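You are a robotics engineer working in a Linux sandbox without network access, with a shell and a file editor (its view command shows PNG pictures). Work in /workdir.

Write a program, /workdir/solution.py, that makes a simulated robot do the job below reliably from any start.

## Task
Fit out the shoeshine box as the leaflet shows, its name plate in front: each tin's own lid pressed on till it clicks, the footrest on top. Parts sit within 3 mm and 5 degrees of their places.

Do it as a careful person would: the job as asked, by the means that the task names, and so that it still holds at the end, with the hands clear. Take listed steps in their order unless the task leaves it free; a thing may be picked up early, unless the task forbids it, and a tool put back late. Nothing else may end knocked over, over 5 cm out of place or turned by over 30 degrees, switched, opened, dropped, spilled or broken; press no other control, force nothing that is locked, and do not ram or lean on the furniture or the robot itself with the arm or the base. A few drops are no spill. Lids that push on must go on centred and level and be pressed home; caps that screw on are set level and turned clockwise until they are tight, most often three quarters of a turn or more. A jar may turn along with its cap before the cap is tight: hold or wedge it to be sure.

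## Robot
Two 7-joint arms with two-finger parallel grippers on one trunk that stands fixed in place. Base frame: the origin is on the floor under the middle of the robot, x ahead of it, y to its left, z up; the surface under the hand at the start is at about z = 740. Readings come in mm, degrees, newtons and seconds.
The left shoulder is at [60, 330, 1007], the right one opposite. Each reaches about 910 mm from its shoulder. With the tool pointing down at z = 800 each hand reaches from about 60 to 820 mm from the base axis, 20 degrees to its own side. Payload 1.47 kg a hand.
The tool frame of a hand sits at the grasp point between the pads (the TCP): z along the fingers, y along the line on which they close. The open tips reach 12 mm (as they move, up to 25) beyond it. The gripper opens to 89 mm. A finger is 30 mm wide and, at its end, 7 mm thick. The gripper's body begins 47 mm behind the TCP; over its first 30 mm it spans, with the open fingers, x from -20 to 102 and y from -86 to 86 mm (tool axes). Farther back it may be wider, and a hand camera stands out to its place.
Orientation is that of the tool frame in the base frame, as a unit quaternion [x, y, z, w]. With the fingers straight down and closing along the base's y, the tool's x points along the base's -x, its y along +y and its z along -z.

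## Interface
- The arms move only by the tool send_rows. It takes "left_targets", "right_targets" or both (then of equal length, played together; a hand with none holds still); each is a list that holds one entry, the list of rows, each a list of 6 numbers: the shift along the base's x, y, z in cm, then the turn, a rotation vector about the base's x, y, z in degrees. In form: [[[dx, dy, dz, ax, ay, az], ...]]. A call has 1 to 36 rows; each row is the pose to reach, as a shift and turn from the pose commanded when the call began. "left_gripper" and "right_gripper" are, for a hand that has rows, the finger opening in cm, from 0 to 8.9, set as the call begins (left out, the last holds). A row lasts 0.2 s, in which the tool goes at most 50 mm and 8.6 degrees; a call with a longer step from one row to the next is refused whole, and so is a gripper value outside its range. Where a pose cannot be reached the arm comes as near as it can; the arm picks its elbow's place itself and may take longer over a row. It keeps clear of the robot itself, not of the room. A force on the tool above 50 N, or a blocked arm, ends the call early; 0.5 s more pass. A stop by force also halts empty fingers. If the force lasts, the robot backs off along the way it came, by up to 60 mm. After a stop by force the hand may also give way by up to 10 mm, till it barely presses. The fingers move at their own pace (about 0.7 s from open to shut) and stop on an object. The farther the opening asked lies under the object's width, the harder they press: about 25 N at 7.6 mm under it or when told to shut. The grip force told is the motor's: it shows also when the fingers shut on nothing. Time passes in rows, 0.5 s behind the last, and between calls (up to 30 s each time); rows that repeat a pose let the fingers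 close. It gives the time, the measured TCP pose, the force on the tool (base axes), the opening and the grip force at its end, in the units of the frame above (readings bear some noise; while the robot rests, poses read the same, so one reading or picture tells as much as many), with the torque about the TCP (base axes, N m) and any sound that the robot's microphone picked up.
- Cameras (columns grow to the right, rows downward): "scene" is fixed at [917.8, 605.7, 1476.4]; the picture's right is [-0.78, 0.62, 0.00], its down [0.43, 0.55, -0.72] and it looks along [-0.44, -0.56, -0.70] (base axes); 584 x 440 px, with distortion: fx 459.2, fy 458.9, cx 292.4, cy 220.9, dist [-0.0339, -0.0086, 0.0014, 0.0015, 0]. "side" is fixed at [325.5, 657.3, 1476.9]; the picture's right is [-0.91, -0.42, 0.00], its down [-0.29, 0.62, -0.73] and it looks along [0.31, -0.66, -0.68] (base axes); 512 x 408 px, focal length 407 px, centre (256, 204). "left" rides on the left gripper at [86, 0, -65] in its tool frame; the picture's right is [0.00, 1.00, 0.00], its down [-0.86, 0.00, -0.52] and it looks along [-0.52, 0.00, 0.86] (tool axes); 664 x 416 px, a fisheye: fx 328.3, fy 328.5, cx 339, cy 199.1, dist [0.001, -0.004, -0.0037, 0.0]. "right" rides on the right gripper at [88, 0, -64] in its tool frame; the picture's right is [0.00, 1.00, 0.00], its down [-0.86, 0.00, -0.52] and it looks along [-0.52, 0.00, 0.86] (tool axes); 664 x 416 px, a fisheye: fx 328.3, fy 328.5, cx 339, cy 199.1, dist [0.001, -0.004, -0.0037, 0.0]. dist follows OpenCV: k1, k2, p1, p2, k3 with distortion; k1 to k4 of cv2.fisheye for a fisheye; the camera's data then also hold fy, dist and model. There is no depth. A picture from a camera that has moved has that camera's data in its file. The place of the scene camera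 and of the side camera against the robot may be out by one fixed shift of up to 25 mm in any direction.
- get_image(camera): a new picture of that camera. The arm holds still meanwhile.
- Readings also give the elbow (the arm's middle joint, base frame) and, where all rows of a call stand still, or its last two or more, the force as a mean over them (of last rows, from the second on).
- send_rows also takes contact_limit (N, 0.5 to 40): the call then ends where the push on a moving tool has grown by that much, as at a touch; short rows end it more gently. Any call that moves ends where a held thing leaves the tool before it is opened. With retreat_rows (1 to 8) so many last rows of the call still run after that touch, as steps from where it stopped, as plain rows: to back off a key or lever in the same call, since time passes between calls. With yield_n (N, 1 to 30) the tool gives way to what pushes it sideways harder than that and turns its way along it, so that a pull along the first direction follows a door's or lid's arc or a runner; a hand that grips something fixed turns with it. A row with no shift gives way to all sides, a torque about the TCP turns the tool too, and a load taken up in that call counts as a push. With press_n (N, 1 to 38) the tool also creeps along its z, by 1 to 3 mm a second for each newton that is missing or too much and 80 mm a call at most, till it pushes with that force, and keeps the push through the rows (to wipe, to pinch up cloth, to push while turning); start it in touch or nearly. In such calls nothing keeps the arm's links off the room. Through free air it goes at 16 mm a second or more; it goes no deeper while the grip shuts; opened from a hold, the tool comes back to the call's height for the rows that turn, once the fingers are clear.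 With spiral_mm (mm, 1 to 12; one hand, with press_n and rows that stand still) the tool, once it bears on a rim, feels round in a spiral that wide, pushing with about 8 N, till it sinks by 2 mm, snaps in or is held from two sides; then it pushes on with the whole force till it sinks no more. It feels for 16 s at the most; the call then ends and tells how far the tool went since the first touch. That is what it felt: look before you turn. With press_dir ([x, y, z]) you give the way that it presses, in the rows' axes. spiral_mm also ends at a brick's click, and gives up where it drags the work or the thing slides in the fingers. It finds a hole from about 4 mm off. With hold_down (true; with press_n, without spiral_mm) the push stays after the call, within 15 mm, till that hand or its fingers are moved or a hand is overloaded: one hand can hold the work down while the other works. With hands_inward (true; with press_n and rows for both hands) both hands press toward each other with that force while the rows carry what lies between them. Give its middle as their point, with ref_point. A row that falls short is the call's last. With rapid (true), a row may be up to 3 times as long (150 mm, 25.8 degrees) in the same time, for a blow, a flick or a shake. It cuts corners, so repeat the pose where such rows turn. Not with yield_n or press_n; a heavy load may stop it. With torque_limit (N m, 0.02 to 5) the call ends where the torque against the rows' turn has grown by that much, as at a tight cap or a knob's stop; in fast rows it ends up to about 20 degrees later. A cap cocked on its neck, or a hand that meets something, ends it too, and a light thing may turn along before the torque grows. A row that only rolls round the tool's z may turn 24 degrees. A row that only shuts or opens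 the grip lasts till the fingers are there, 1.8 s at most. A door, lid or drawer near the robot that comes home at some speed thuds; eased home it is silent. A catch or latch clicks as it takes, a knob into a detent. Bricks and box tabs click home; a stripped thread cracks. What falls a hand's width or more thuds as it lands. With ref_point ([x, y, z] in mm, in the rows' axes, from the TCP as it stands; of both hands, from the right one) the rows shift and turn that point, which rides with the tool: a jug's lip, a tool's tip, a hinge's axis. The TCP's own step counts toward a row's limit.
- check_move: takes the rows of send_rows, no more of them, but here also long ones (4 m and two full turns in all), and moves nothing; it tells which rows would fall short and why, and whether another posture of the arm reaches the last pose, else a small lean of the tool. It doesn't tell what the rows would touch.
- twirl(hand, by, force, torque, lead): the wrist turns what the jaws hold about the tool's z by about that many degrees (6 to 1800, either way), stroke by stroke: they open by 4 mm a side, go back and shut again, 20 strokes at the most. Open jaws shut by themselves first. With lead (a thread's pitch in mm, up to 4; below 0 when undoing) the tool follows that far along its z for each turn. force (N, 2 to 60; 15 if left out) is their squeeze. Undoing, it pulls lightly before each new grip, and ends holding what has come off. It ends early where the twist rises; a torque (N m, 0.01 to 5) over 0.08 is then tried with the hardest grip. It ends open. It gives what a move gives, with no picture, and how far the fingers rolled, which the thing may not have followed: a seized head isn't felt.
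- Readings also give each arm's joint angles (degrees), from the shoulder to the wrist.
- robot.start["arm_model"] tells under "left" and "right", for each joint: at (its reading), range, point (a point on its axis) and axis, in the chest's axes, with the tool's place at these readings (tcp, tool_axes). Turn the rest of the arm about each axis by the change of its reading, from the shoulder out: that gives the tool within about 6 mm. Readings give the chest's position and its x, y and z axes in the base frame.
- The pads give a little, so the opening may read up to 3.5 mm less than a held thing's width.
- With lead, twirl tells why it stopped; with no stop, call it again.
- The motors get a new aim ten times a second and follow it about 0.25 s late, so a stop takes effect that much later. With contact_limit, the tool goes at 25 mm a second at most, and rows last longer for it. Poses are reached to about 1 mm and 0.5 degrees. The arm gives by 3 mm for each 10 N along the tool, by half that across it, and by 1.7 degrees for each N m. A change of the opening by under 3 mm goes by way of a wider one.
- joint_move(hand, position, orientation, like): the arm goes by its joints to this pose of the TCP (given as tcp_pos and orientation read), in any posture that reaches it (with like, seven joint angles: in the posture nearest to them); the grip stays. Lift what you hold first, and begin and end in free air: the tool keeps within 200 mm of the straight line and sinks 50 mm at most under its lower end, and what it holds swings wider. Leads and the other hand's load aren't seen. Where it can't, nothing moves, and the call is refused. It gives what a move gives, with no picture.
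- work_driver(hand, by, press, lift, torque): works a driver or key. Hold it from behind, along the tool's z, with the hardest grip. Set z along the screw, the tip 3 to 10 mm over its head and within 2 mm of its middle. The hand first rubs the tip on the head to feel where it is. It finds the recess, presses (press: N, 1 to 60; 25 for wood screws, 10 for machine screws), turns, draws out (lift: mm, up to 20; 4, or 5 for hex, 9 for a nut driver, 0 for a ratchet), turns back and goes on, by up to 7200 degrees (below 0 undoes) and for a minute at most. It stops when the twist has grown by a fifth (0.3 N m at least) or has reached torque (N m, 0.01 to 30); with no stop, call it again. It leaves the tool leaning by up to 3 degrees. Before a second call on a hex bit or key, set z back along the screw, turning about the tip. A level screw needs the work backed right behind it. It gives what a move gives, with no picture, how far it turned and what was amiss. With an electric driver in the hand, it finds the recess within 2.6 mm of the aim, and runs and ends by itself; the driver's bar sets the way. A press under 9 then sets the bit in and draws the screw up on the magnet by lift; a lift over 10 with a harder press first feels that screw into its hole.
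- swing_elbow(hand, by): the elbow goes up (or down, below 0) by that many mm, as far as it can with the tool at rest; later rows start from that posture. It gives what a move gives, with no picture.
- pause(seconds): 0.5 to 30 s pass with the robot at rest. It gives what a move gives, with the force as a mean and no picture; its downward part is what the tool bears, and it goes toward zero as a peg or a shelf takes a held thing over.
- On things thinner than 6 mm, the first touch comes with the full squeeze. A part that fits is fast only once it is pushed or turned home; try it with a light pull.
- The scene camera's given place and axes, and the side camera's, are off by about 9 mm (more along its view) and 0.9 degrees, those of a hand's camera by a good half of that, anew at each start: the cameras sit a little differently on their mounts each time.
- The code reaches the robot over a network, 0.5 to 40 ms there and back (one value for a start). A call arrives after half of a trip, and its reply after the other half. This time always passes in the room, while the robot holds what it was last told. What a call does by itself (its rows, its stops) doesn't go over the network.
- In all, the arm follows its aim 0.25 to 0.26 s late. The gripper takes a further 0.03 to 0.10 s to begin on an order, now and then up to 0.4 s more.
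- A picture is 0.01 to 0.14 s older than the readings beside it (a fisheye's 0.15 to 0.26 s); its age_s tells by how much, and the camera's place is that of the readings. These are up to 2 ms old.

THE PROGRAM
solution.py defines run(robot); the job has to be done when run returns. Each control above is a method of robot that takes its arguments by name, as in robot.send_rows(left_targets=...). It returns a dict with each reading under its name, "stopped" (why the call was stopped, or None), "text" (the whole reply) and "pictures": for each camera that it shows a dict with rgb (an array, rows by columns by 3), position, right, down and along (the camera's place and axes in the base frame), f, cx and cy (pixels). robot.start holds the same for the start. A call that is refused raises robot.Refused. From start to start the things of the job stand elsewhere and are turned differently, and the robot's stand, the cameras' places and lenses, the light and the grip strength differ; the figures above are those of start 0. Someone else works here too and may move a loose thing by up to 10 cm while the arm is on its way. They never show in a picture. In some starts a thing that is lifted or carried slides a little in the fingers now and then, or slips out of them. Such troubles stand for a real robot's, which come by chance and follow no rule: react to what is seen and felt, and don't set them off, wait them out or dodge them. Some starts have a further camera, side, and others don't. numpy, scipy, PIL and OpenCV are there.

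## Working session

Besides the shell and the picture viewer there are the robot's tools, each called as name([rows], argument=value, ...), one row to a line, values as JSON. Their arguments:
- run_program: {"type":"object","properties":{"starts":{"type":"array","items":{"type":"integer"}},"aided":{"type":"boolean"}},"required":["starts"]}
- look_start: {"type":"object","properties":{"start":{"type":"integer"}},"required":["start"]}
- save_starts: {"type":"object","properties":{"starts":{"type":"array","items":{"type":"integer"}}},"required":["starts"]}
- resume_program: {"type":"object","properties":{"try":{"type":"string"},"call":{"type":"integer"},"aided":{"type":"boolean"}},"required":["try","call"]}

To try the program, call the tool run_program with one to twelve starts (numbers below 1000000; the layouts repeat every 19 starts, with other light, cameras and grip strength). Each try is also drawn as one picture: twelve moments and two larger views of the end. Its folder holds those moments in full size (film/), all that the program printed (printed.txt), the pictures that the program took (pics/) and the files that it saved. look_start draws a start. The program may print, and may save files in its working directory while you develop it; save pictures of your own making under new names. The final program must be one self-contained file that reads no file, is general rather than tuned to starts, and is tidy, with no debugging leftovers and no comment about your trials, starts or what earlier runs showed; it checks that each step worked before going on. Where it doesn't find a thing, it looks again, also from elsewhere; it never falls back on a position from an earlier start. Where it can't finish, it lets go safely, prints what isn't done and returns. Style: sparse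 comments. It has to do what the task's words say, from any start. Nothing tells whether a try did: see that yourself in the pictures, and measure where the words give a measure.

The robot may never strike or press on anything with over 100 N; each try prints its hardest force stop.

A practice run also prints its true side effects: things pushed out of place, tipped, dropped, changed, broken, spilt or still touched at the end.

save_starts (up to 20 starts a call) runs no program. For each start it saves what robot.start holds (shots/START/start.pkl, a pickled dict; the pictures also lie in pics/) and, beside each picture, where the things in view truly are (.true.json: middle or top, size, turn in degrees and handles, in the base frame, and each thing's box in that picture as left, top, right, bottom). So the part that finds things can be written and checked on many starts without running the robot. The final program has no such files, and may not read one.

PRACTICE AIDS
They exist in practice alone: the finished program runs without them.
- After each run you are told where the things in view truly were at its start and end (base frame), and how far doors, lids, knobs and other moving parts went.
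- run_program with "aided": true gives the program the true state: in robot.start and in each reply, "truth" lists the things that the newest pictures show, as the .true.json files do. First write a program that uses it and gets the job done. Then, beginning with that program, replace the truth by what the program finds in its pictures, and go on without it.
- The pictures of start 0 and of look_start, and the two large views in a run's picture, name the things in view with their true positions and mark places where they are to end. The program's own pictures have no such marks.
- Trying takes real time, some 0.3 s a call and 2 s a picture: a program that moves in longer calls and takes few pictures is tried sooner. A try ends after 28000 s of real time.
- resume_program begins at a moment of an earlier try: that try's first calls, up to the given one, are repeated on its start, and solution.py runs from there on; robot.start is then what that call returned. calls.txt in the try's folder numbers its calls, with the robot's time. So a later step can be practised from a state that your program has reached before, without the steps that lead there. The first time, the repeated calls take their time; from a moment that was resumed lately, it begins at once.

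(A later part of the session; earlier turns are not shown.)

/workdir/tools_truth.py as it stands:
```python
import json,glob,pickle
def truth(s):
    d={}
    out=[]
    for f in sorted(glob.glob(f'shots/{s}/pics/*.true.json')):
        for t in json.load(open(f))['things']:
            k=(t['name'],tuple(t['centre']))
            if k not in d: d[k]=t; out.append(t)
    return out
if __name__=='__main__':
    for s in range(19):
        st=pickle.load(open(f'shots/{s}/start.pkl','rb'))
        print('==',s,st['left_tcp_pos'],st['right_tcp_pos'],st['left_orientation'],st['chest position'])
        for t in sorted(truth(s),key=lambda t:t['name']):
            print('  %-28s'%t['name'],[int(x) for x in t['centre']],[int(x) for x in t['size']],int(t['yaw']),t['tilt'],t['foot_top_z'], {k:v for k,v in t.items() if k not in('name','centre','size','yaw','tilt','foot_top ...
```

View /workdir/v/scenes1.png

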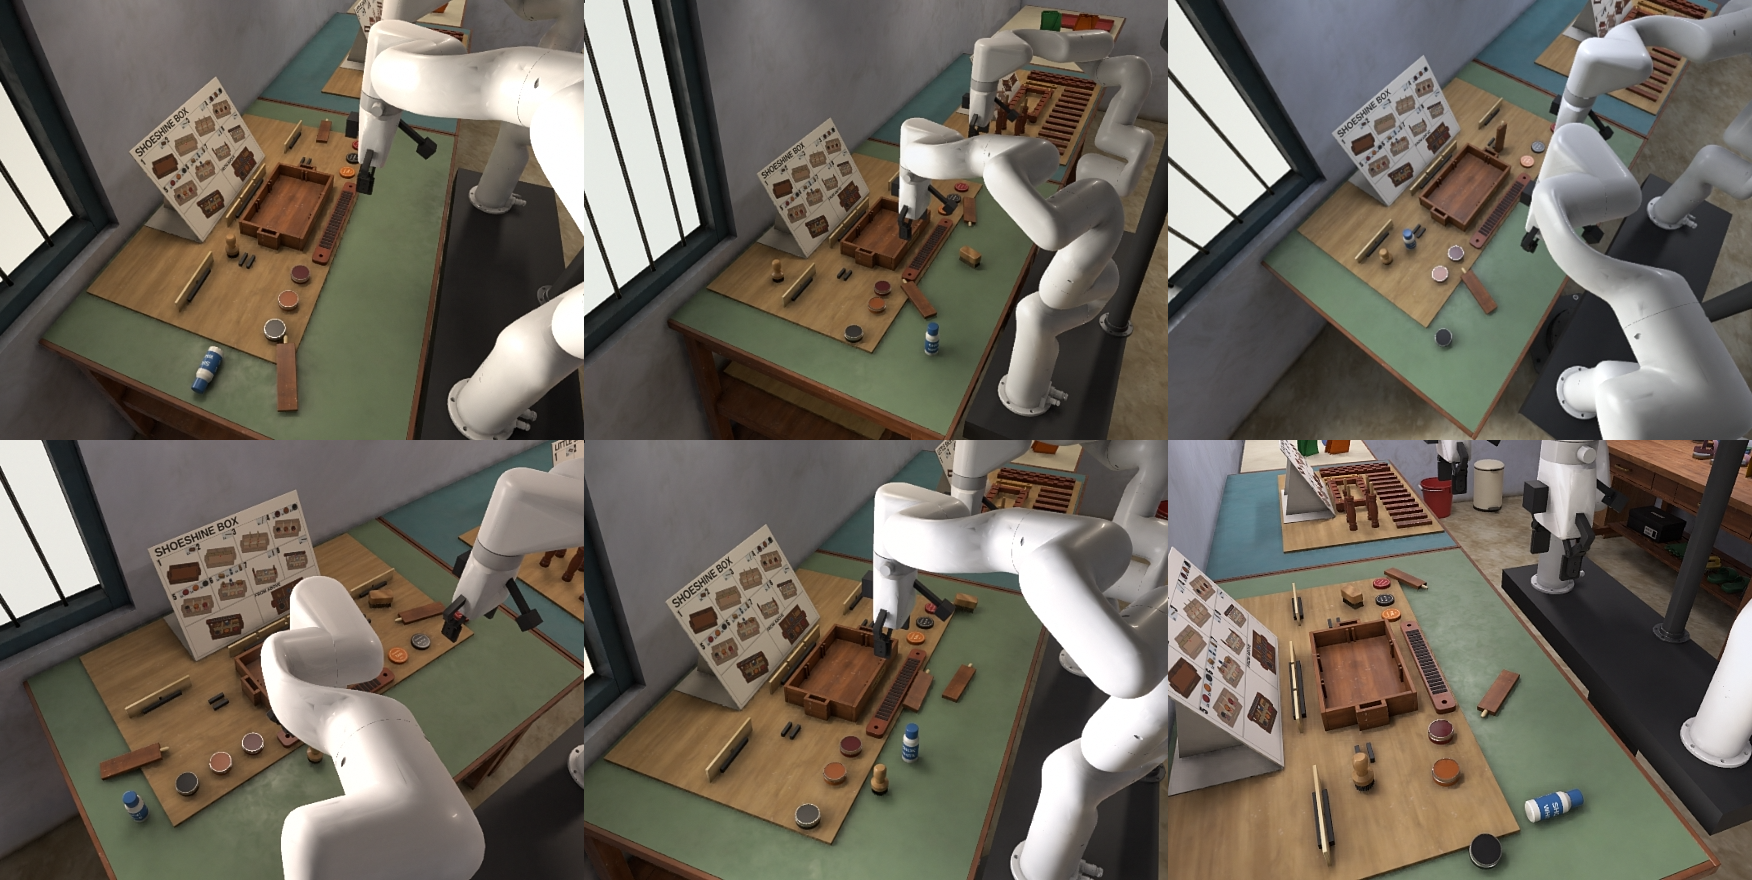

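View /workdir/v/scenes2.png

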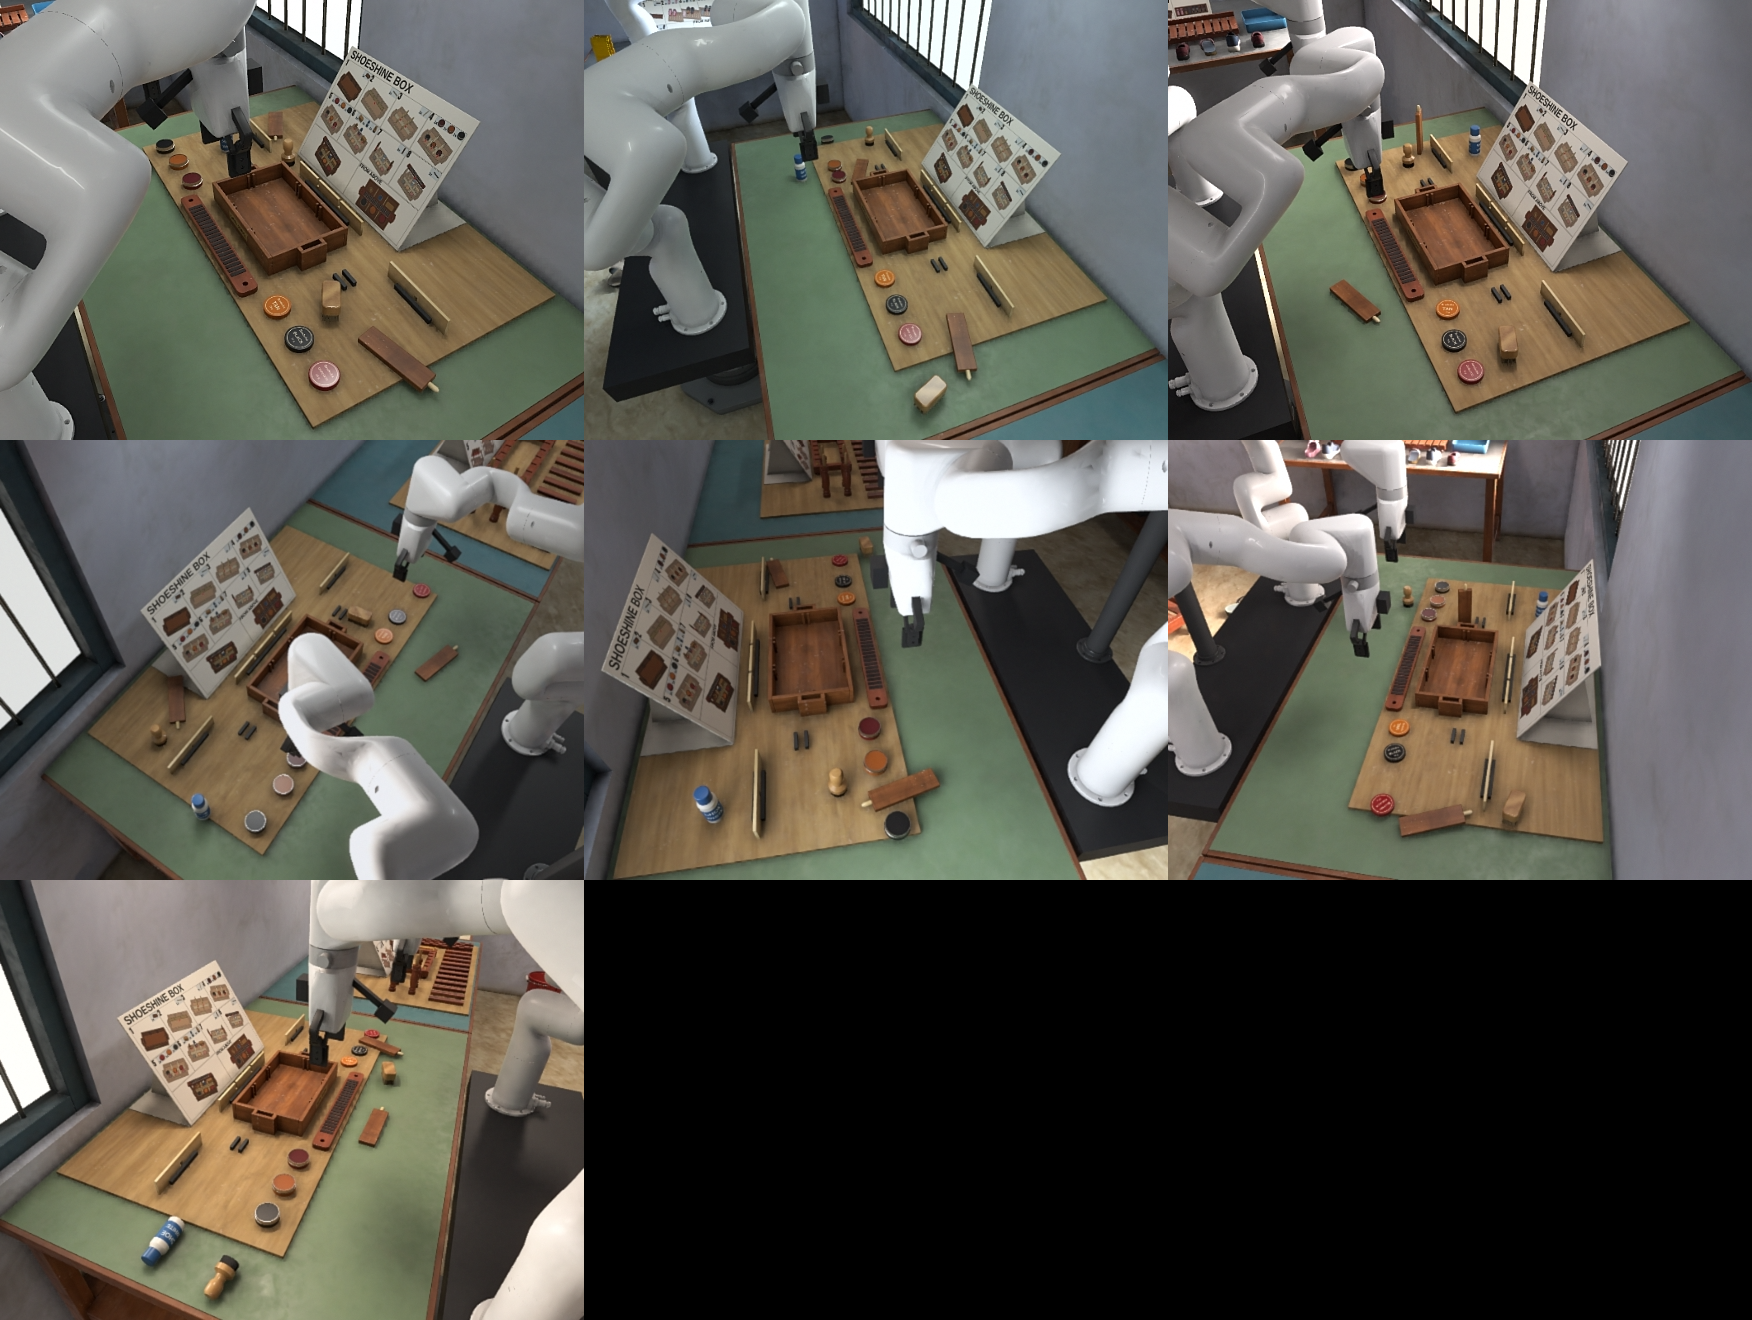

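```bash
cd /workdir; python3 - <<'E'
from tools_truth import *
import collections
rows=collections.defaultdict(list)
for s in range(19):
    T=truth(s)
    b=[t for t in T if t['name']=='footrest'][0]
    bb=[t for t in T if 'box' in t['name']]
    st=pickle.load(open(f'shots/{s}/start.pkl','rb'))
    print(s,'box',[(t['name'],t['centre'],t['yaw']) for t in bb],b['centre'],len(T), 'side' in st['pictures'], st['left_tcp_pos'],st['right_tcp_pos'])
    for t in T:
        if 'box' in t['name']: continue
        rows[t['name']].append('%d:(%d,%d,%d|y%d t%d)'%(s,t['centre'][0]-b['centre'][0]-145,t['centre'][1]-b['centre'][1],t['centre'][2],t['yaw'],t['tilt']))
for k,v in rows.items():
    if 'divider' in k or k=='footrest': v=sorted(set(x.split(':')[1] for x in v))
    print(k,' '.join(v)); print()
E
```

```text
0 box [('shoeshine box', [616.0, -67.0, 774.0], -90.0)] [471.0, -67.0, 757.0] 16 True [448.9, 112.5, 1044.0] [439.9, -290.9, 1028.9]
1 box [('shoeshine box', [616.0, -167.0, 774.0], -90.0)] [471.0, -167.0, 757.0] 16 True [388.2, 51.8, 1099.9] [437.3, -319.8, 1028.5]
2 box [('shoeshine box', [616.0, -167.0, 774.0], -90.0)] [471.0, -167.0, 757.0] 16 True [451.7, 100.5, 1016.6] [449.2, -361.3, 1075.0]
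3 box [('shoeshine box', [616.0, -67.0, 774.0], -90.0)] [471.0, -67.0, 757.0] 16 True [364.1, 144.2, 1104.5] [350.5, -174.7, 1102.7]
4 box [('shoeshine box', [616.0, -67.0, 774.0], -90.0)] [471.0, -67.0, 757.0] 16 True [439.9, 143.8, 1004.4] [418.0, -198.8, 1016.0]
5 box [('shoeshine box', [616.0, -17.0, 774.0], -90.0)] [471.0, -17.0, 757.0] 16 True [428.7, 174.8, 1032.4] [549.4, -264.8, 1002.7]
6 box [('shoeshine box', [616.0, -67.0, 774.0], -90.0)] [471.0, -67.0, 757.0] 16 True [382.9, 82.5, 1059.3] [413.1, -208.5, 1083.1]
7 box [('shoeshine box', [616.0, -67.0, 774.0], -90.0)] [471.0, -67.0, 757.0] 16 True [427.1, 178.5, 1020.5] [400.2, -232.6, 1089.8]
8 box [('shoeshine box', [666.0, -17.0, 774.0], -90.0)] [521.0, -17.0, 757.0] 16 True [353.6, 168.2, 1092.7] [438.9, -146.3, 1026.5]
9 box [('shoeshine box', [666.0, 33.0, 774.0], -90.0)] [521.0, 33.0, 757.0] 16 True [415.9, 203.1, 1015.5] [374.3, -115.0, 1082.4]
10 box [('shoeshine box', [616.0, -17.0, 774.0], -90.0)] [471.0, -17.0, 757.0] 16 True [426.2, 179.7, 1059.5] [404.9, -224.4, 1060.7]
11 box [] [521.0, -67.0, 757.0] 15 True [359.5, 155.1, 1084.9] [403.4, -226.7, 1099.2]
12 box [('shoeshine box', [616.0, -67.0, 774.0], -90.0)] [471.0, -67.0, 757.0] 16 True [436.4, 153.8, 1025.1] [444.1, -254.8, 1093.0]
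13 box [('shoeshine box', [616.0, -167.0, 774.0], -90.0)] [471.0, -167.0, 757.0] 16 True [383.0, 81.2, 1102.0] [370.1, -277.8, 1103.2]
14 box [('shoeshine box', [616.0, -117.0, 774.0], -90.0)] [471.0, -117.0, 757.0] 16 True [385.0, 71.6, 1093.6] [411.9, -211.1, 1048.1]
15 box [('shoeshine box', [616.0, -167.0, 774.0], -90.0)] [471.0, -167.0, 757.0] 16 True [454.1, 89.3, 1018.9] [491.6, -418.4, 1023.5]
16 box [('shoeshine box', [616.0, -67.0, 774.0], -90.0)] [471.0, -67.0, 757.0] 16 True [437.7, 150.3, 1056.2] [396.6, -238.6, 1087.0]
17 box [('shoeshine box', [616.0, 33.0, 774.0], -90.0)] [471.0, 33.0, 757.0] 16 True [421.6, 191.2, 1027.3] [438.7, -148.0, 999.7]
18 box [('shoeshine box', [616.0, -117.0, 774.0], -90.0)] [471.0, -117.0, 757.0] 16 True [451.9, 100.0, 1051.6] [389.2, -250.5, 1083.4]
long divider (135,0,769|y-90 t0)

short divider (115,-335,769|y-90 t0) (115,335,769|y-90 t0)

footrest post 0:(-16,317,755|y-149 t90) 0:(-147,-482,746|y-85 t90) 1:(58,326,755|y170 t90) 1:(63,-174,793|y0 t70) 2:(-250,53,746|y-171 t90) 2:(-53,-200,755|y-142 t90) 3:(-201,283,752|y157 t87) 3:(-231,-305,751|y71 t86) 4:(-306,246,746|y-24 t90) 4:(-215,-324,751|y-126 t94) 5:(-129,444,755|y135 t90) 5:(73,-222,755|y171 t90) 6:(-172,460,754|y23 t85) 6:(30,-436,755|y10 t90) 7:(-198,217,753|y55 t86) 7:(-191,-252,752|y-159 t93) 8:(-229,274,751|y70 t86) 8:(-4,-205,826|y80 t0) 9:(4,452,755|y-16 t84) 9:(-41,-374,755|y165 t90) 10:(-189,-29,751|y1 t90) 10:(-274,-105,746|y-6 t90) 11:(-263,143,746|y134 t90) 11:(-203,-405,752|y-145 t94) 12:(185,361,755|y-27 t90) 12:(9,-424,755|y14 t90) 13:(-44,225,755|y-25 t90) 13:(-22,-445,755|y-16 t90) 14:(73,399,826|y60 t0) 14:(-266,-118,746|y21 t90) 15:(229,261,757|y-137 t91) 15:(-278,-236,746|y-16 t90) 16:(-151,368,755|y103 t90) 16:(79,-382,755|y13 t90) 17:(-15,204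,826|y16 t0) 17:(20,-454,754|y111 t86) 18:(-242,24,746|y-2 t90) 18:(-175,-356,755|y-109 t90)

footrest (-145,0,757|y-90 t0)

small black polish tin 0:(-98,426,759|y172 t0) 1:(-115,385,759|y-90 t0) 2:(-109,371,759|y-91 t0) 3:(-113,434,759|y-152 t0) 4:(-115,385,759|y-90 t0) 5:(-115,385,759|y-90 t0) 6:(-115,385,759|y-90 t0) 7:(-109,424,759|y-18 t0) 8:(-231,443,750|y-176 t0) 9:(-115,385,759|y-90 t0) 10:(-112,420,759|y97 t0) 11:(-108,470,755|y-85 t12) 12:(-123,405,759|y77 t0) 13:(-95,469,755|y75 t13) 14:(-134,398,759|y24 t0) 15:(-122,401,759|y-30 t0) 16:(-134,434,759|y-118 t0) 17:(-115,385,759|y-90 t0) 18:(-115,385,759|y-90 t0)

small tan polish tin 0:(-115,303,759|y-90 t0) 1:(-115,303,759|y-90 t0) 2:(-115,303,759|y-90 t0) 3:(-126,311,759|y-30 t0) 4:(-115,303,759|y-90 t0) 5:(-131,310,759|y66 t0) 6:(-115,303,759|y-90 t0) 7:(-115,303,759|y-90 t0) 8:(-115,303,759|y-90 t0) 9:(-115,303,759|y-90 t0) 10:(-115,303,759|y-90 t0) 11:(-96,314,759|y23 t0) 12:(-116,316,759|y-91 t0) 13:(-113,287,759|y9 t0) 14:(-115,303,759|y-90 t0) 15:(-126,295,759|y-124 t0) 16:(-115,303,759|y-90 t0) 17:(-115,303,759|y-90 t0) 18:(-115,303,759|y-90 t0)

small oxblood polish tin 0:(-115,221,759|y-90 t0) 1:(-115,221,759|y-90 t0) 2:(-133,218,759|y10 t0) 3:(-115,221,759|y-90 t0) 4:(-115,221,759|y-90 t0) 5:(-115,221,759|y-90 t0) 6:(-115,221,759|y-90 t0) 7:(-99,234,759|y116 t0) 8:(-115,221,759|y-90 t0) 9:(-115,221,759|y-90 t0) 10:(-115,221,759|y-90 t0) 11:(-115,221,759|y-90 t0) 12:(-115,221,759|y-90 t0) 13:(-115,221,759|y-90 t0) 14:(-115,221,759|y-90 t0) 15:(-115,221,759|y-90 t0) 16:(-115,221,759|y-90 t0) 17:(-129,230,759|y127 t0) 18:(-115,221,759|y-90 t0)

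wax dauber 0:(-53,261,783|y-38 t0) 1:(0,535,757|y-1 t97) 2:(-31,266,783|y169 t0) 3:(162,326,783|y64 t0) 4:(53,412,783|y133 t0) 5:(52,331,783|y81 t0) 6:(77,213,783|y-169 t0) 7:(196,326,783|y72 t0) 8:(48,357,783|y163 t0) 9:(-214,122,774|y-21 t0) 10:(-210,292,774|y79 t0) 11:(41,285,783|y-150 t0) 12:(131,187,783|y-54 t0) 13:(46,396,783|y85 t0) 14:(16,343,783|y46 t0) 15:(194,364,783|y-71 t0) 16:(-36,344,783|y78 t0) 17:(-209,297,774|y-83 t0) 18:(-96,532,757|y-145 t97)

shoe white bottle 0:(212,343,795|y84 t0) 1:(-310,134,786|y143 t0) 2:(-125,488,786|y59 t0) 3:(-331,252,786|y-98 t0) 4:(222,239,795|y89 t0) 5:(-28,363,795|y-4 t0) 6:(-19,518,757|y-178 t90) 7:(-306,372,786|y-40 t0) 8:(20,276,795|y5 t0) 9:(-110,494,786|y125 t0) 10:(-239,184,786|y-95 t0) 11:(-243,430,757|y-90 t90) 12:(19,319,795|y-88 t0) 13:(-229,274,786|y-36 t0) 14:(216,321,795|y-35 t0) 15:(-8,448,795|y121 t0) 16:(196,359,795|y-60 t0) 17:(210,283,795|y-117 t0) 18:(36,509,757|y178 t90)

small buffing brush 0:(26,-313,770|y-17 t0) 1:(57,-354,770|y78 t0) 2:(-55,-313,770|y91 t0) 3:(28,-372,770|y158 t0) 4:(29,-345,770|y83 t0) 5:(-18,-286,770|y10 t0) 6:(-140,-480,766|y-64 t9) 7:(-276,-10,761|y159 t0) 8:(-316,-153,761|y102 t0) 9:(55,-312,770|y60 t0) 10:(-198,-432,766|y-164 t10) 11:(-30,-319,770|y-65 t0) 12:(-29,-268,770|y58 t0) 13:(-131,-523,761|y-157 t0) 14:(-27,-366,770|y-111 t0) 15:(-29,-232,770|y-174 t0) 16:(-205,-460,761|y-82 t0) 17:(177,-411,770|y74 t0) 18:(-227,-197,761|y110 t0)

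small black polish lid 0:(-96,-308,754|y-50 t0) 1:(-115,-303,754|y-90 t0) 2:(-115,-303,754|y-90 t0) 3:(-115,-303,754|y-90 t0) 4:(-127,-322,754|y162 t0) 5:(-115,-303,754|y-90 t0) 6:(-115,-303,754|y-90 t0) 7:(-115,-303,754|y-90 t0) 8:(-115,-303,754|y-90 t0) 9:(-115,-303,754|y-90 t0) 10:(-115,-303,754|y-90 t0) 11:(-115,-303,754|y-90 t0) 12:(-115,-303,754|y-90 t0) 13:(-115,-303,754|y-90 t0) 14:(-115,-303,754|y-90 t0) 15:(-115,-303,754|y-90 t0) 16:(-115,-303,754|y-90 t0) 17:(-108,-297,754|y32 t0) 18:(-115,-303,754|y-90 t0)

small tan polish lid 0:(-115,-221,754|y-90 t0) 1:(-115,-221,754|y-90 t0) 2:(-115,-221,754|y-90 t0) 3:(-115,-221,754|y-90 t0) 4:(-115,-221,754|y-90 t0) 5:(-115,-221,754|y-90 t0) 6:(-115,-221,754|y-90 t0) 7:(-115,-221,754|y-90 t0) 8:(-115,-221,754|y-90 t0) 9:(-115,-221,754|y-90 t0) 10:(-115,-221,754|y-90 t0) 11:(-115,-221,754|y-90 t0) 12:(-115,-221,754|y-90 t0) 13:(-115,-221,754|y-90 t0) 14:(-95,-221,754|y-24 t0) 15:(-115,-221,754|y-90 t0) 16:(-115,-221,754|y-90 t0) 17:(-115,-221,754|y-90 t0) 18:(-103,-226,754|y-170 t0)

small oxblood polish lid 0:(-115,-385,754|y-90 t0) 1:(-115,-385,754|y-90 t0) 2:(-107,-466,751|y151 t13) 3:(-115,-385,754|y-90 t0) 4:(-115,-421,754|y52 t0) 5:(-122,-421,754|y-15 t0) 6:(-115,-385,754|y-90 t0) 7:(-115,-385,754|y-90 t0) 8:(-129,-430,754|y13 t0) 9:(-109,-469,750|y61 t12) 10:(-115,-385,754|y-90 t0) 11:(-125,-398,754|y47 t0) 12:(-115,-385,754|y-90 t0) 13:(-115,-385,754|y-90 t0) 14:(-115,-385,754|y-90 t0) 15:(-129,-431,754|y99 t0) 16:(-116,-410,754|y52 t0) 17:(-101,-437,754|y-128 t0) 18:(-125,-428,754|y113 t0)
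```

```bash
cd /workdir; cat > solution.py <<'E'
import numpy as np, pickle, time
from scipy.spatial.transform import Rotation as Rot
DOWN=Rot.from_quat([0,1,0,0])
def run(robot):
    st={'r':robot.start}
    def pose(h): return np.array(st['r'][h+'_tcp_pos'],float),Rot.from_quat(st['r'][h+'_orientation'])
    def go(h,p,R,**kw):
        p0,R0=pose(h)
        d=np.array(p,float)-p0; rv=(R*R0.inv()).as_rotvec(degrees=True)
        n=int(max(np.linalg.norm(d)/40,np.linalg.norm(rv)/7,1))+1
        rows=[[*(d*k/n/10),*(rv*k/n)] for k in range(1,n+1)]
        rows=[[float(x) for x in r] for r in rows]
        t=time.time()
        r=robot.send_rows(**{h+'_targets':[rows]},**kw)
        st['r']=r
        print(h,p,'->',r[h+'_tcp_pos'],r['stopped'],list(r.get('pictures',{})),time.time()-t)
        return r
    shots=[]
    def pic(h):
        t=time.time()
        r=robot.get_image(camera=h)
        print('pic',time.time()-t,r.keys(), r['text'])
        shots.append(r['pictures'][h])
    r=go('right',[440,-400,1030],DOWN)
    print(r['text']); print(r.keys())
    print(robot.check_move(left_targets=[[[10,-10,0,0,-20,0]]]))
    P=lambda a:Rot.from_euler('y',-a,degrees=True)*DOWN
    for p,a in [([700,-67,960],25),([740,-67,930],25),([760,0,950],25),([760,-134,950],25),([735,-134,870],25),([735,0,870],25),([735,-67,870],25)]:
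        go('left',p,P(a)); pic('left')
    go('left',[640,-67,950],DOWN)
    for p,a in [([660,-67,900],-20),([640,30,870],-20),([640,-160,870],-20),([560,-67,860],0),([520,-67,830],0),([500,50,820],-20),([760,-67,860],-25)]:
        go('left',p,P(a)); pic('left')
    pickle.dump(shots,open('shots.pkl','wb'))
E
```

```text
(no output)
```

run_program(starts=[0], aided=true)

```text
start 0: the program ran to its end; ended at 21 s after 31 calls; force stops 0; side effects: none; picture: runs/002_start0/film.png
truly, at the start (base frame, mm): long divider middle [751.0, -67.0, 769.0], turned -90.0 degrees; short divider middle [731.0, 268.0, 769.0], turned -90.0 degrees; footrest post middle [600.0, 250.0, 755.0], turned -149.0 degrees; short divider middle [731.0, -402.0, 769.0], turned -90.0 degrees; footrest post middle [469.0, -549.0, 746.0], turned -85.0 degrees; footrest middle [471.0, -67.0, 757.0], turned -90.0 degrees; small black polish tin middle [518.0, 359.0, 759.0], turned 172.0 degrees; small tan polish tin middle [501.0, 236.0, 759.0], turned -90.0 degrees; small oxblood polish tin middle [501.0, 154.0, 759.0], turned -90.0 degrees; wax dauber middle [563.0, 194.0, 783.0], turned -38.0 degrees; shoe white bottle middle [828.0, 276.0, 795.0], turned 84.0 degrees; small buffing brush middle [642.0, -380.0, 770.0], turned -17.0 degrees; small black polish lid middle [520.0, -375.0, 754.0], turned -50.0 degrees; small tan polish lid middle [501.0, -288.0, 754.0], turned -90.0 degrees; small oxblood polish lid middle [501.0, -452.0, 754.0], turned -90.0 degrees; shoeshine box middle [616.0, -67.0, 774.0], turned -90.0 degrees
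truly, at the end (base frame, mm): long divider middle [751.0, -67.0, 769.0], turned -90.0 degrees; short divider middle [731.0, 268.0, 769.0], turned -90.0 degrees; footrest post middle [600.0, 250.0, 755.0], turned -149.0 degrees; short divider middle [731.0, -402.0, 769.0], turned -90.0 degrees; footrest post middle [469.0, -549.0, 746.0], turned -85.0 degrees; footrest middle [471.0, -67.0, 757.0], turned -90.0 degrees; small black polish tin middle [518.0, 359.0, 759.0], turned 172.0 degrees; small tan polish tin middle [501.0, 236.0, 759.0], turned -90.0 degrees; small oxblood polish tin middle [501.0, 154.0, 759.0], turned -90.0 degrees; wax dauber middle [563.0, 194.0, 783.0], turned -38.0 degrees; shoe white bottle middle [828.0, 276.0, 795.0], turned 84.0 degrees; small buffing brush middle [642.0, -380.0, 770.0], turned -17.0 degrees; small black polish lid middle [520.0, -375.0, 754.0], turned -50.0 degrees; small tan polish lid middle [501.0, -288.0, 754.0], turned -90.0 degrees; small oxblood polish lid middle [501.0, -452.0, 754.0], turned -90.0 degrees; shoeshine box middle [616.0, -67.0, 774.0], turned -90.0 degrees
'shoeshine box', 'centre': [616.0, -67.0, 774.0], 'size': [322.0, 184.0, 50.0], 'yaw': -90.0, 'tilt': 0, 'foot_top_z': [749.0, 799.0]}], 'pictures': {}}
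left [700, -67, 960] -> [703.3, -66.5, 960.8] None [] 1.2707507610321045
pic 1.200350284576416 dict_keys(['stopped', 'text', 'taken', 'truth', 'pictures']) taken
left [740, -67, 930] -> [737.4, -66.8, 929.9] None [] 0.49909448623657227
pic 1.0792064666748047 dict_keys(['stopped', 'text', 'taken', 'truth', 'pictures']) taken
left [760, 0, 950] -> [759.7, -3.0, 949.1] None [] 0.4383988380432129
pic 0.9783670902252197 dict_keys(['stopped', 'text', 'taken', 'truth', 'pictures']) taken
left [760, -134, 950] -> [759.4, -47.7, 949.9] None [] 0.6861777305603027
pic 1.0442004203796387 dict_keys(['stopped', 'text', 'taken', 'truth', 'pictures']) taken
left [735, -134, 870] -> [753.8, -61.4, 936.2] None [] 0.5904402732849121
pic 1.1435766220092773 dict_keys(['stopped', 'text', 'taken', 'truth', 'pictures']) taken
left [735, 0, 870] -> [735.1, -0.2, 872.7] None [] 0.9961540699005127
pic 1.2578341960906982 dict_keys(['stopped', 'text', 'taken', 'truth', 'pictures']) taken
left [735, -67, 870] -> [734.8, -66.2, 868.7] None [] 0.5006158351898193
pic 0.9446005821228027 dict_keys(['stopped', 'text', 'taken', 'truth', 'pictures']) taken
left [640, -67, 950] -> [650.6, -67.7, 939.4] None [] 0.6496231555938721
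left [660, -67, 900] -> [650.0, -65.8, 938.1] None [] 0.4965958595275879
pic 1.0808722972869873 dict_keys(['stopped', 'text', 'taken', 'truth', 'pictures']) taken
left [640, 30, 870] -> [645.1, -41.5, 920.9] None [] 0.5159010887145996
pic 1.1423985958099365 dict_keys(['stopped', 'text', 'taken', 'truth', 'pictures']) taken
left [640, -160, 870] -> [644.4, -42.8, 920.6] None [] 0.45201563835144043
pic 1.079969882965088 dict_keys(['stopped', 'text', 'taken', 'truth', 'pictures']) taken
left [560, -67, 860] -> [560.5, -66.1, 859.2] None [] 0.5956935882568359
pic 1.0422179698944092 dict_keys(['stopped', 'text', 'taken', 'truth', 'pictures']) taken
left [520, -67, 830] -> [521.0, -66.4, 830.1] None [] 0.4898252487182617
pic 0.9762215614318848 dict_keys(['stopped', 'text', 'taken', 'truth', 'pictures']) taken
left [500, 50, 820] -> [501.2, 48.9, 817.5] None [] 0.5826730728149414
pic 0.9753208160400391 dict_keys(['stopped', 'text', 'taken', 'truth', 'pictures']) taken
left [760, -67, 860] -> [602.6, 1.6, 834.8] None [] 0.6648745536804199
pic 1.1222612857818604 dict_keys(['stopped', 'text', 'taken', 'truth', 'pictures']) taken
```

```bash
cd /workdir; ls runs/002_start0 runs/002_start0/pics | head -70; cut -c1-700 runs/002_start0/printed.txt | head -30; cat runs/002_start0/calls.txt | head
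```

```text
runs/002_start0:
calls.txt
film
film.png
pics
printed.txt
shots.pkl
solution.py

runs/002_start0/pics:
000_left.json
000_left.png
000_right.json
000_right.png
000_scene.json
000_scene.png
000_side.json
000_side.png
004_left.json
004_left.png
007_left.json
007_left.png
009_left.json
009_left.png
011_left.json
011_left.png
013_left.json
013_left.png
016_left.json
016_left.png
018_left.json
018_left.png
021_left.json
021_left.png
023_left.json
023_left.png
026_left.json
026_left.png
028_left.json
028_left.png
030_left.json
030_left.png
032_left.json
032_left.png
035_left.json
035_left.png
right [440, -400, 1030] -> [439.7, -399.5, 1028.5] None [] 0.5413761138916016
clock: 1.2
left_tcp_pos: [449.0, 112.4, 1044.0]
left_orientation: [0.0, 1.0, 0.0, 0.0]
left_ft_force: [-0.6, -0.1, 0.8]
left_moment: [-0.03, 0.02, -0.02]
left_gripper_width: 88.9
left_grip_force: 0.1
left_joint angles: [27.3, -6.6, 1.8, 111.5, 0.2, 75.1, -150.9]
left_elbow: [76.1, 321.4, 1302.3]
right_tcp_pos: [439.7, -399.5, 1028.5]
right_orientation: [-0.001, 1.0, 0.001, 0.0]
right_ft_force: [-0.8, 0.6, 0.7]
right_moment: [0.01, 0.0, -0.02]
right_gripper_width: 88.9
right_grip_force: 0.1
right_joint angles: [59.0, -36.2, -54.2, 123.4, -28.9, 81.0, -164.4]
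right_elbow: [19.2, -477.5, 1264.2]
right joints allow a turn about the tool's z of: [360.0, -40.0]
chest position: [0.0, -0.1, 1006.9]
chest axes: [[1.0, 0.0, -0.0001], [0.0, 1.0, 0.0], [0.0001, 0.0, 1.0]]
dict_keys(['stopped', 'text', 'clock', 'left_tcp_pos', 'left_orientation', 'left_ft_force', 'left_moment', 'left_gripper_width', 'left_grip_force', 'left_joint angles', 'left_elbow', 'right_tcp_pos', 'right_orientation', 'right_ft_force', 'right_moment', 'right_gripper_width', 'right_grip_force', 'right_joint angles', 'right_elbow', "right joints allow a turn about the tool's z of", 'chest position', 'chest axes', 'truth', 'pictures'])
{'stopped': None, 'text': 'every row is in reach', 'every row is in reach': '', 'truth': [{'name': 'long divider', 'centre': [751.0, -67.0, 769.0], 'size': [263.0, 6.0, 40.0], 'yaw': -90.0, 'tilt': 0, 'foot_top_z': [749.0, 789.0]}, {'name': 'short divider', 'centre': [731.0, 268.0, 769.0], 'size': [165.0, 6.0, 40.0], 'yaw': -90.0, 'tilt': 0, 'foot_top_z': [749.0, 789.0]}, {'name': 'footrest post', 'centre': [600.0, 250.0, 755.0], 'size': [40.0, 12.0, 154.0], 'yaw': -149.0, 'tilt': 90, 'foot_top_z': [749.0, 761.0]}, {'name': 'short divider', 'centre': [731.0, -402.0, 769.0], 'size': [165.0, 6.0, 40.0], 'yaw': -90.0, 'tilt': 0, 'foot_top_z': [749.0, 789.0]}, {'name': 'footrest post', 'centre':
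left [700, -67, 960] -> [703.3, -66.5, 960.8] None [] 1.2707507610321045
pic 1.200350284576416 dict_keys(['stopped', 'text', 'taken', 'truth', 'pictures']) taken
left [740, -67, 930] -> [737.4, -66.8, 929.9] None [] 0.49909448623657227
pic 1.0792064666748047 dict_keys(['stopped', 'text', 'taken', 'truth', 'pictures']) taken
left [760, 0, 950] -> [759.7, -3.0, 949.1] None [] 0.4383988380432129
pic 0.9783670902252197 dict_keys(['stopped', 'text', 'taken', 'truth', 'pictures']) taken
left [760, -134, 950] -> [759.4, -47.7, 949.9] None [] 0.6861777305603027
1 1.2 s send_rows
2 1.3 s check_move
3 4.2 s send_rows
4 4.2 s get_image
5 5.3 s send_rows
6 5.3 s get_image
7 6.3 s send_rows
8 6.4 s get_image
9 7.5 s send_rows
10 7.5 s get_image
```

```bash
cd /workdir; cat > mont.py <<'E'
import sys
from PIL import Image, ImageDraw
def mont(files,out,cols=2,scale=1.0,rot=True,crop=None):
    ims=[]
    for f in files:
        im=Image.open(f).convert('RGB') if isinstance(f,str) else Image.fromarray(f)
        if crop: im=im.crop(crop)
        if rot: im=im.rotate(180)
        if scale!=1: im=im.resize((int(im.width*scale),int(im.height*scale)),Image.LANCZOS)
        if isinstance(f,str): ImageDraw.Draw(im).text((3,3),f.split('/')[-1],fill=(255,255,0))
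        ims.append(im)
    w=max(i.width for i in ims);h=max(i.height for i in ims)
    W=Image.new('RGB',(w*min(cols,len(ims)),h*((len(ims)+cols-1)//cols)))
    for i,im in enumerate(ims): W.paste(im,(w*(i%cols),h*(i//cols)))
    W.save(out)
if __name__=='__main__':
    mont(sys.argv[4:],sys.argv[1],int(sys.argv[2]),float(sys.argv[3]))
E
P=runs/002_start0/pics; python3 mont.py v/a.png 2 1.4 $P/004_left.png $P/007_left.png $P/016_left.png $P/018_left.png
```

```text
(no output)
```

View /workdir/v/a.png

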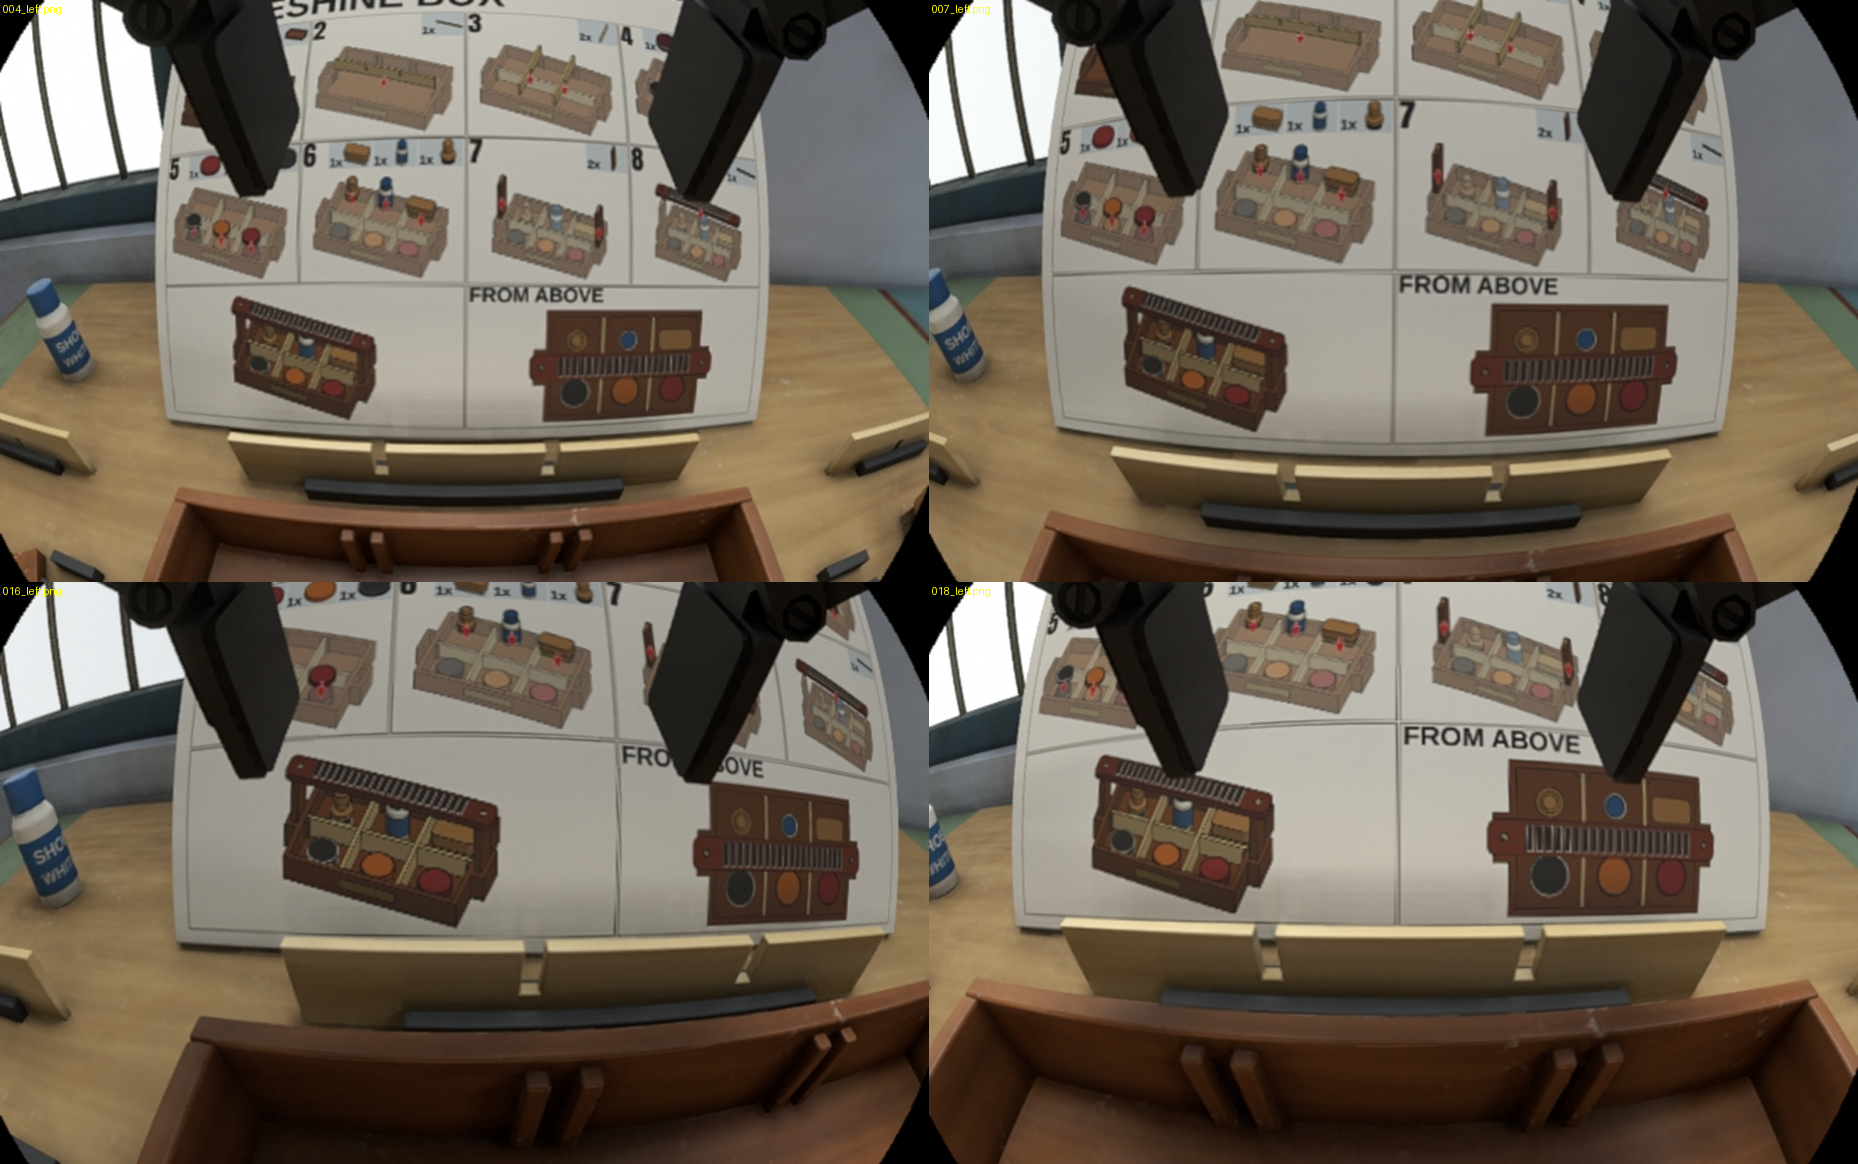

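```bash
cd /workdir; P=runs/002_start0/pics; python3 mont.py v/a.png 2 1.4 $P/021_left.png $P/023_left.png $P/028_left.png $P/030_left.png $P/032_left.png $P/035_left.png
```

```text
(no output)
```

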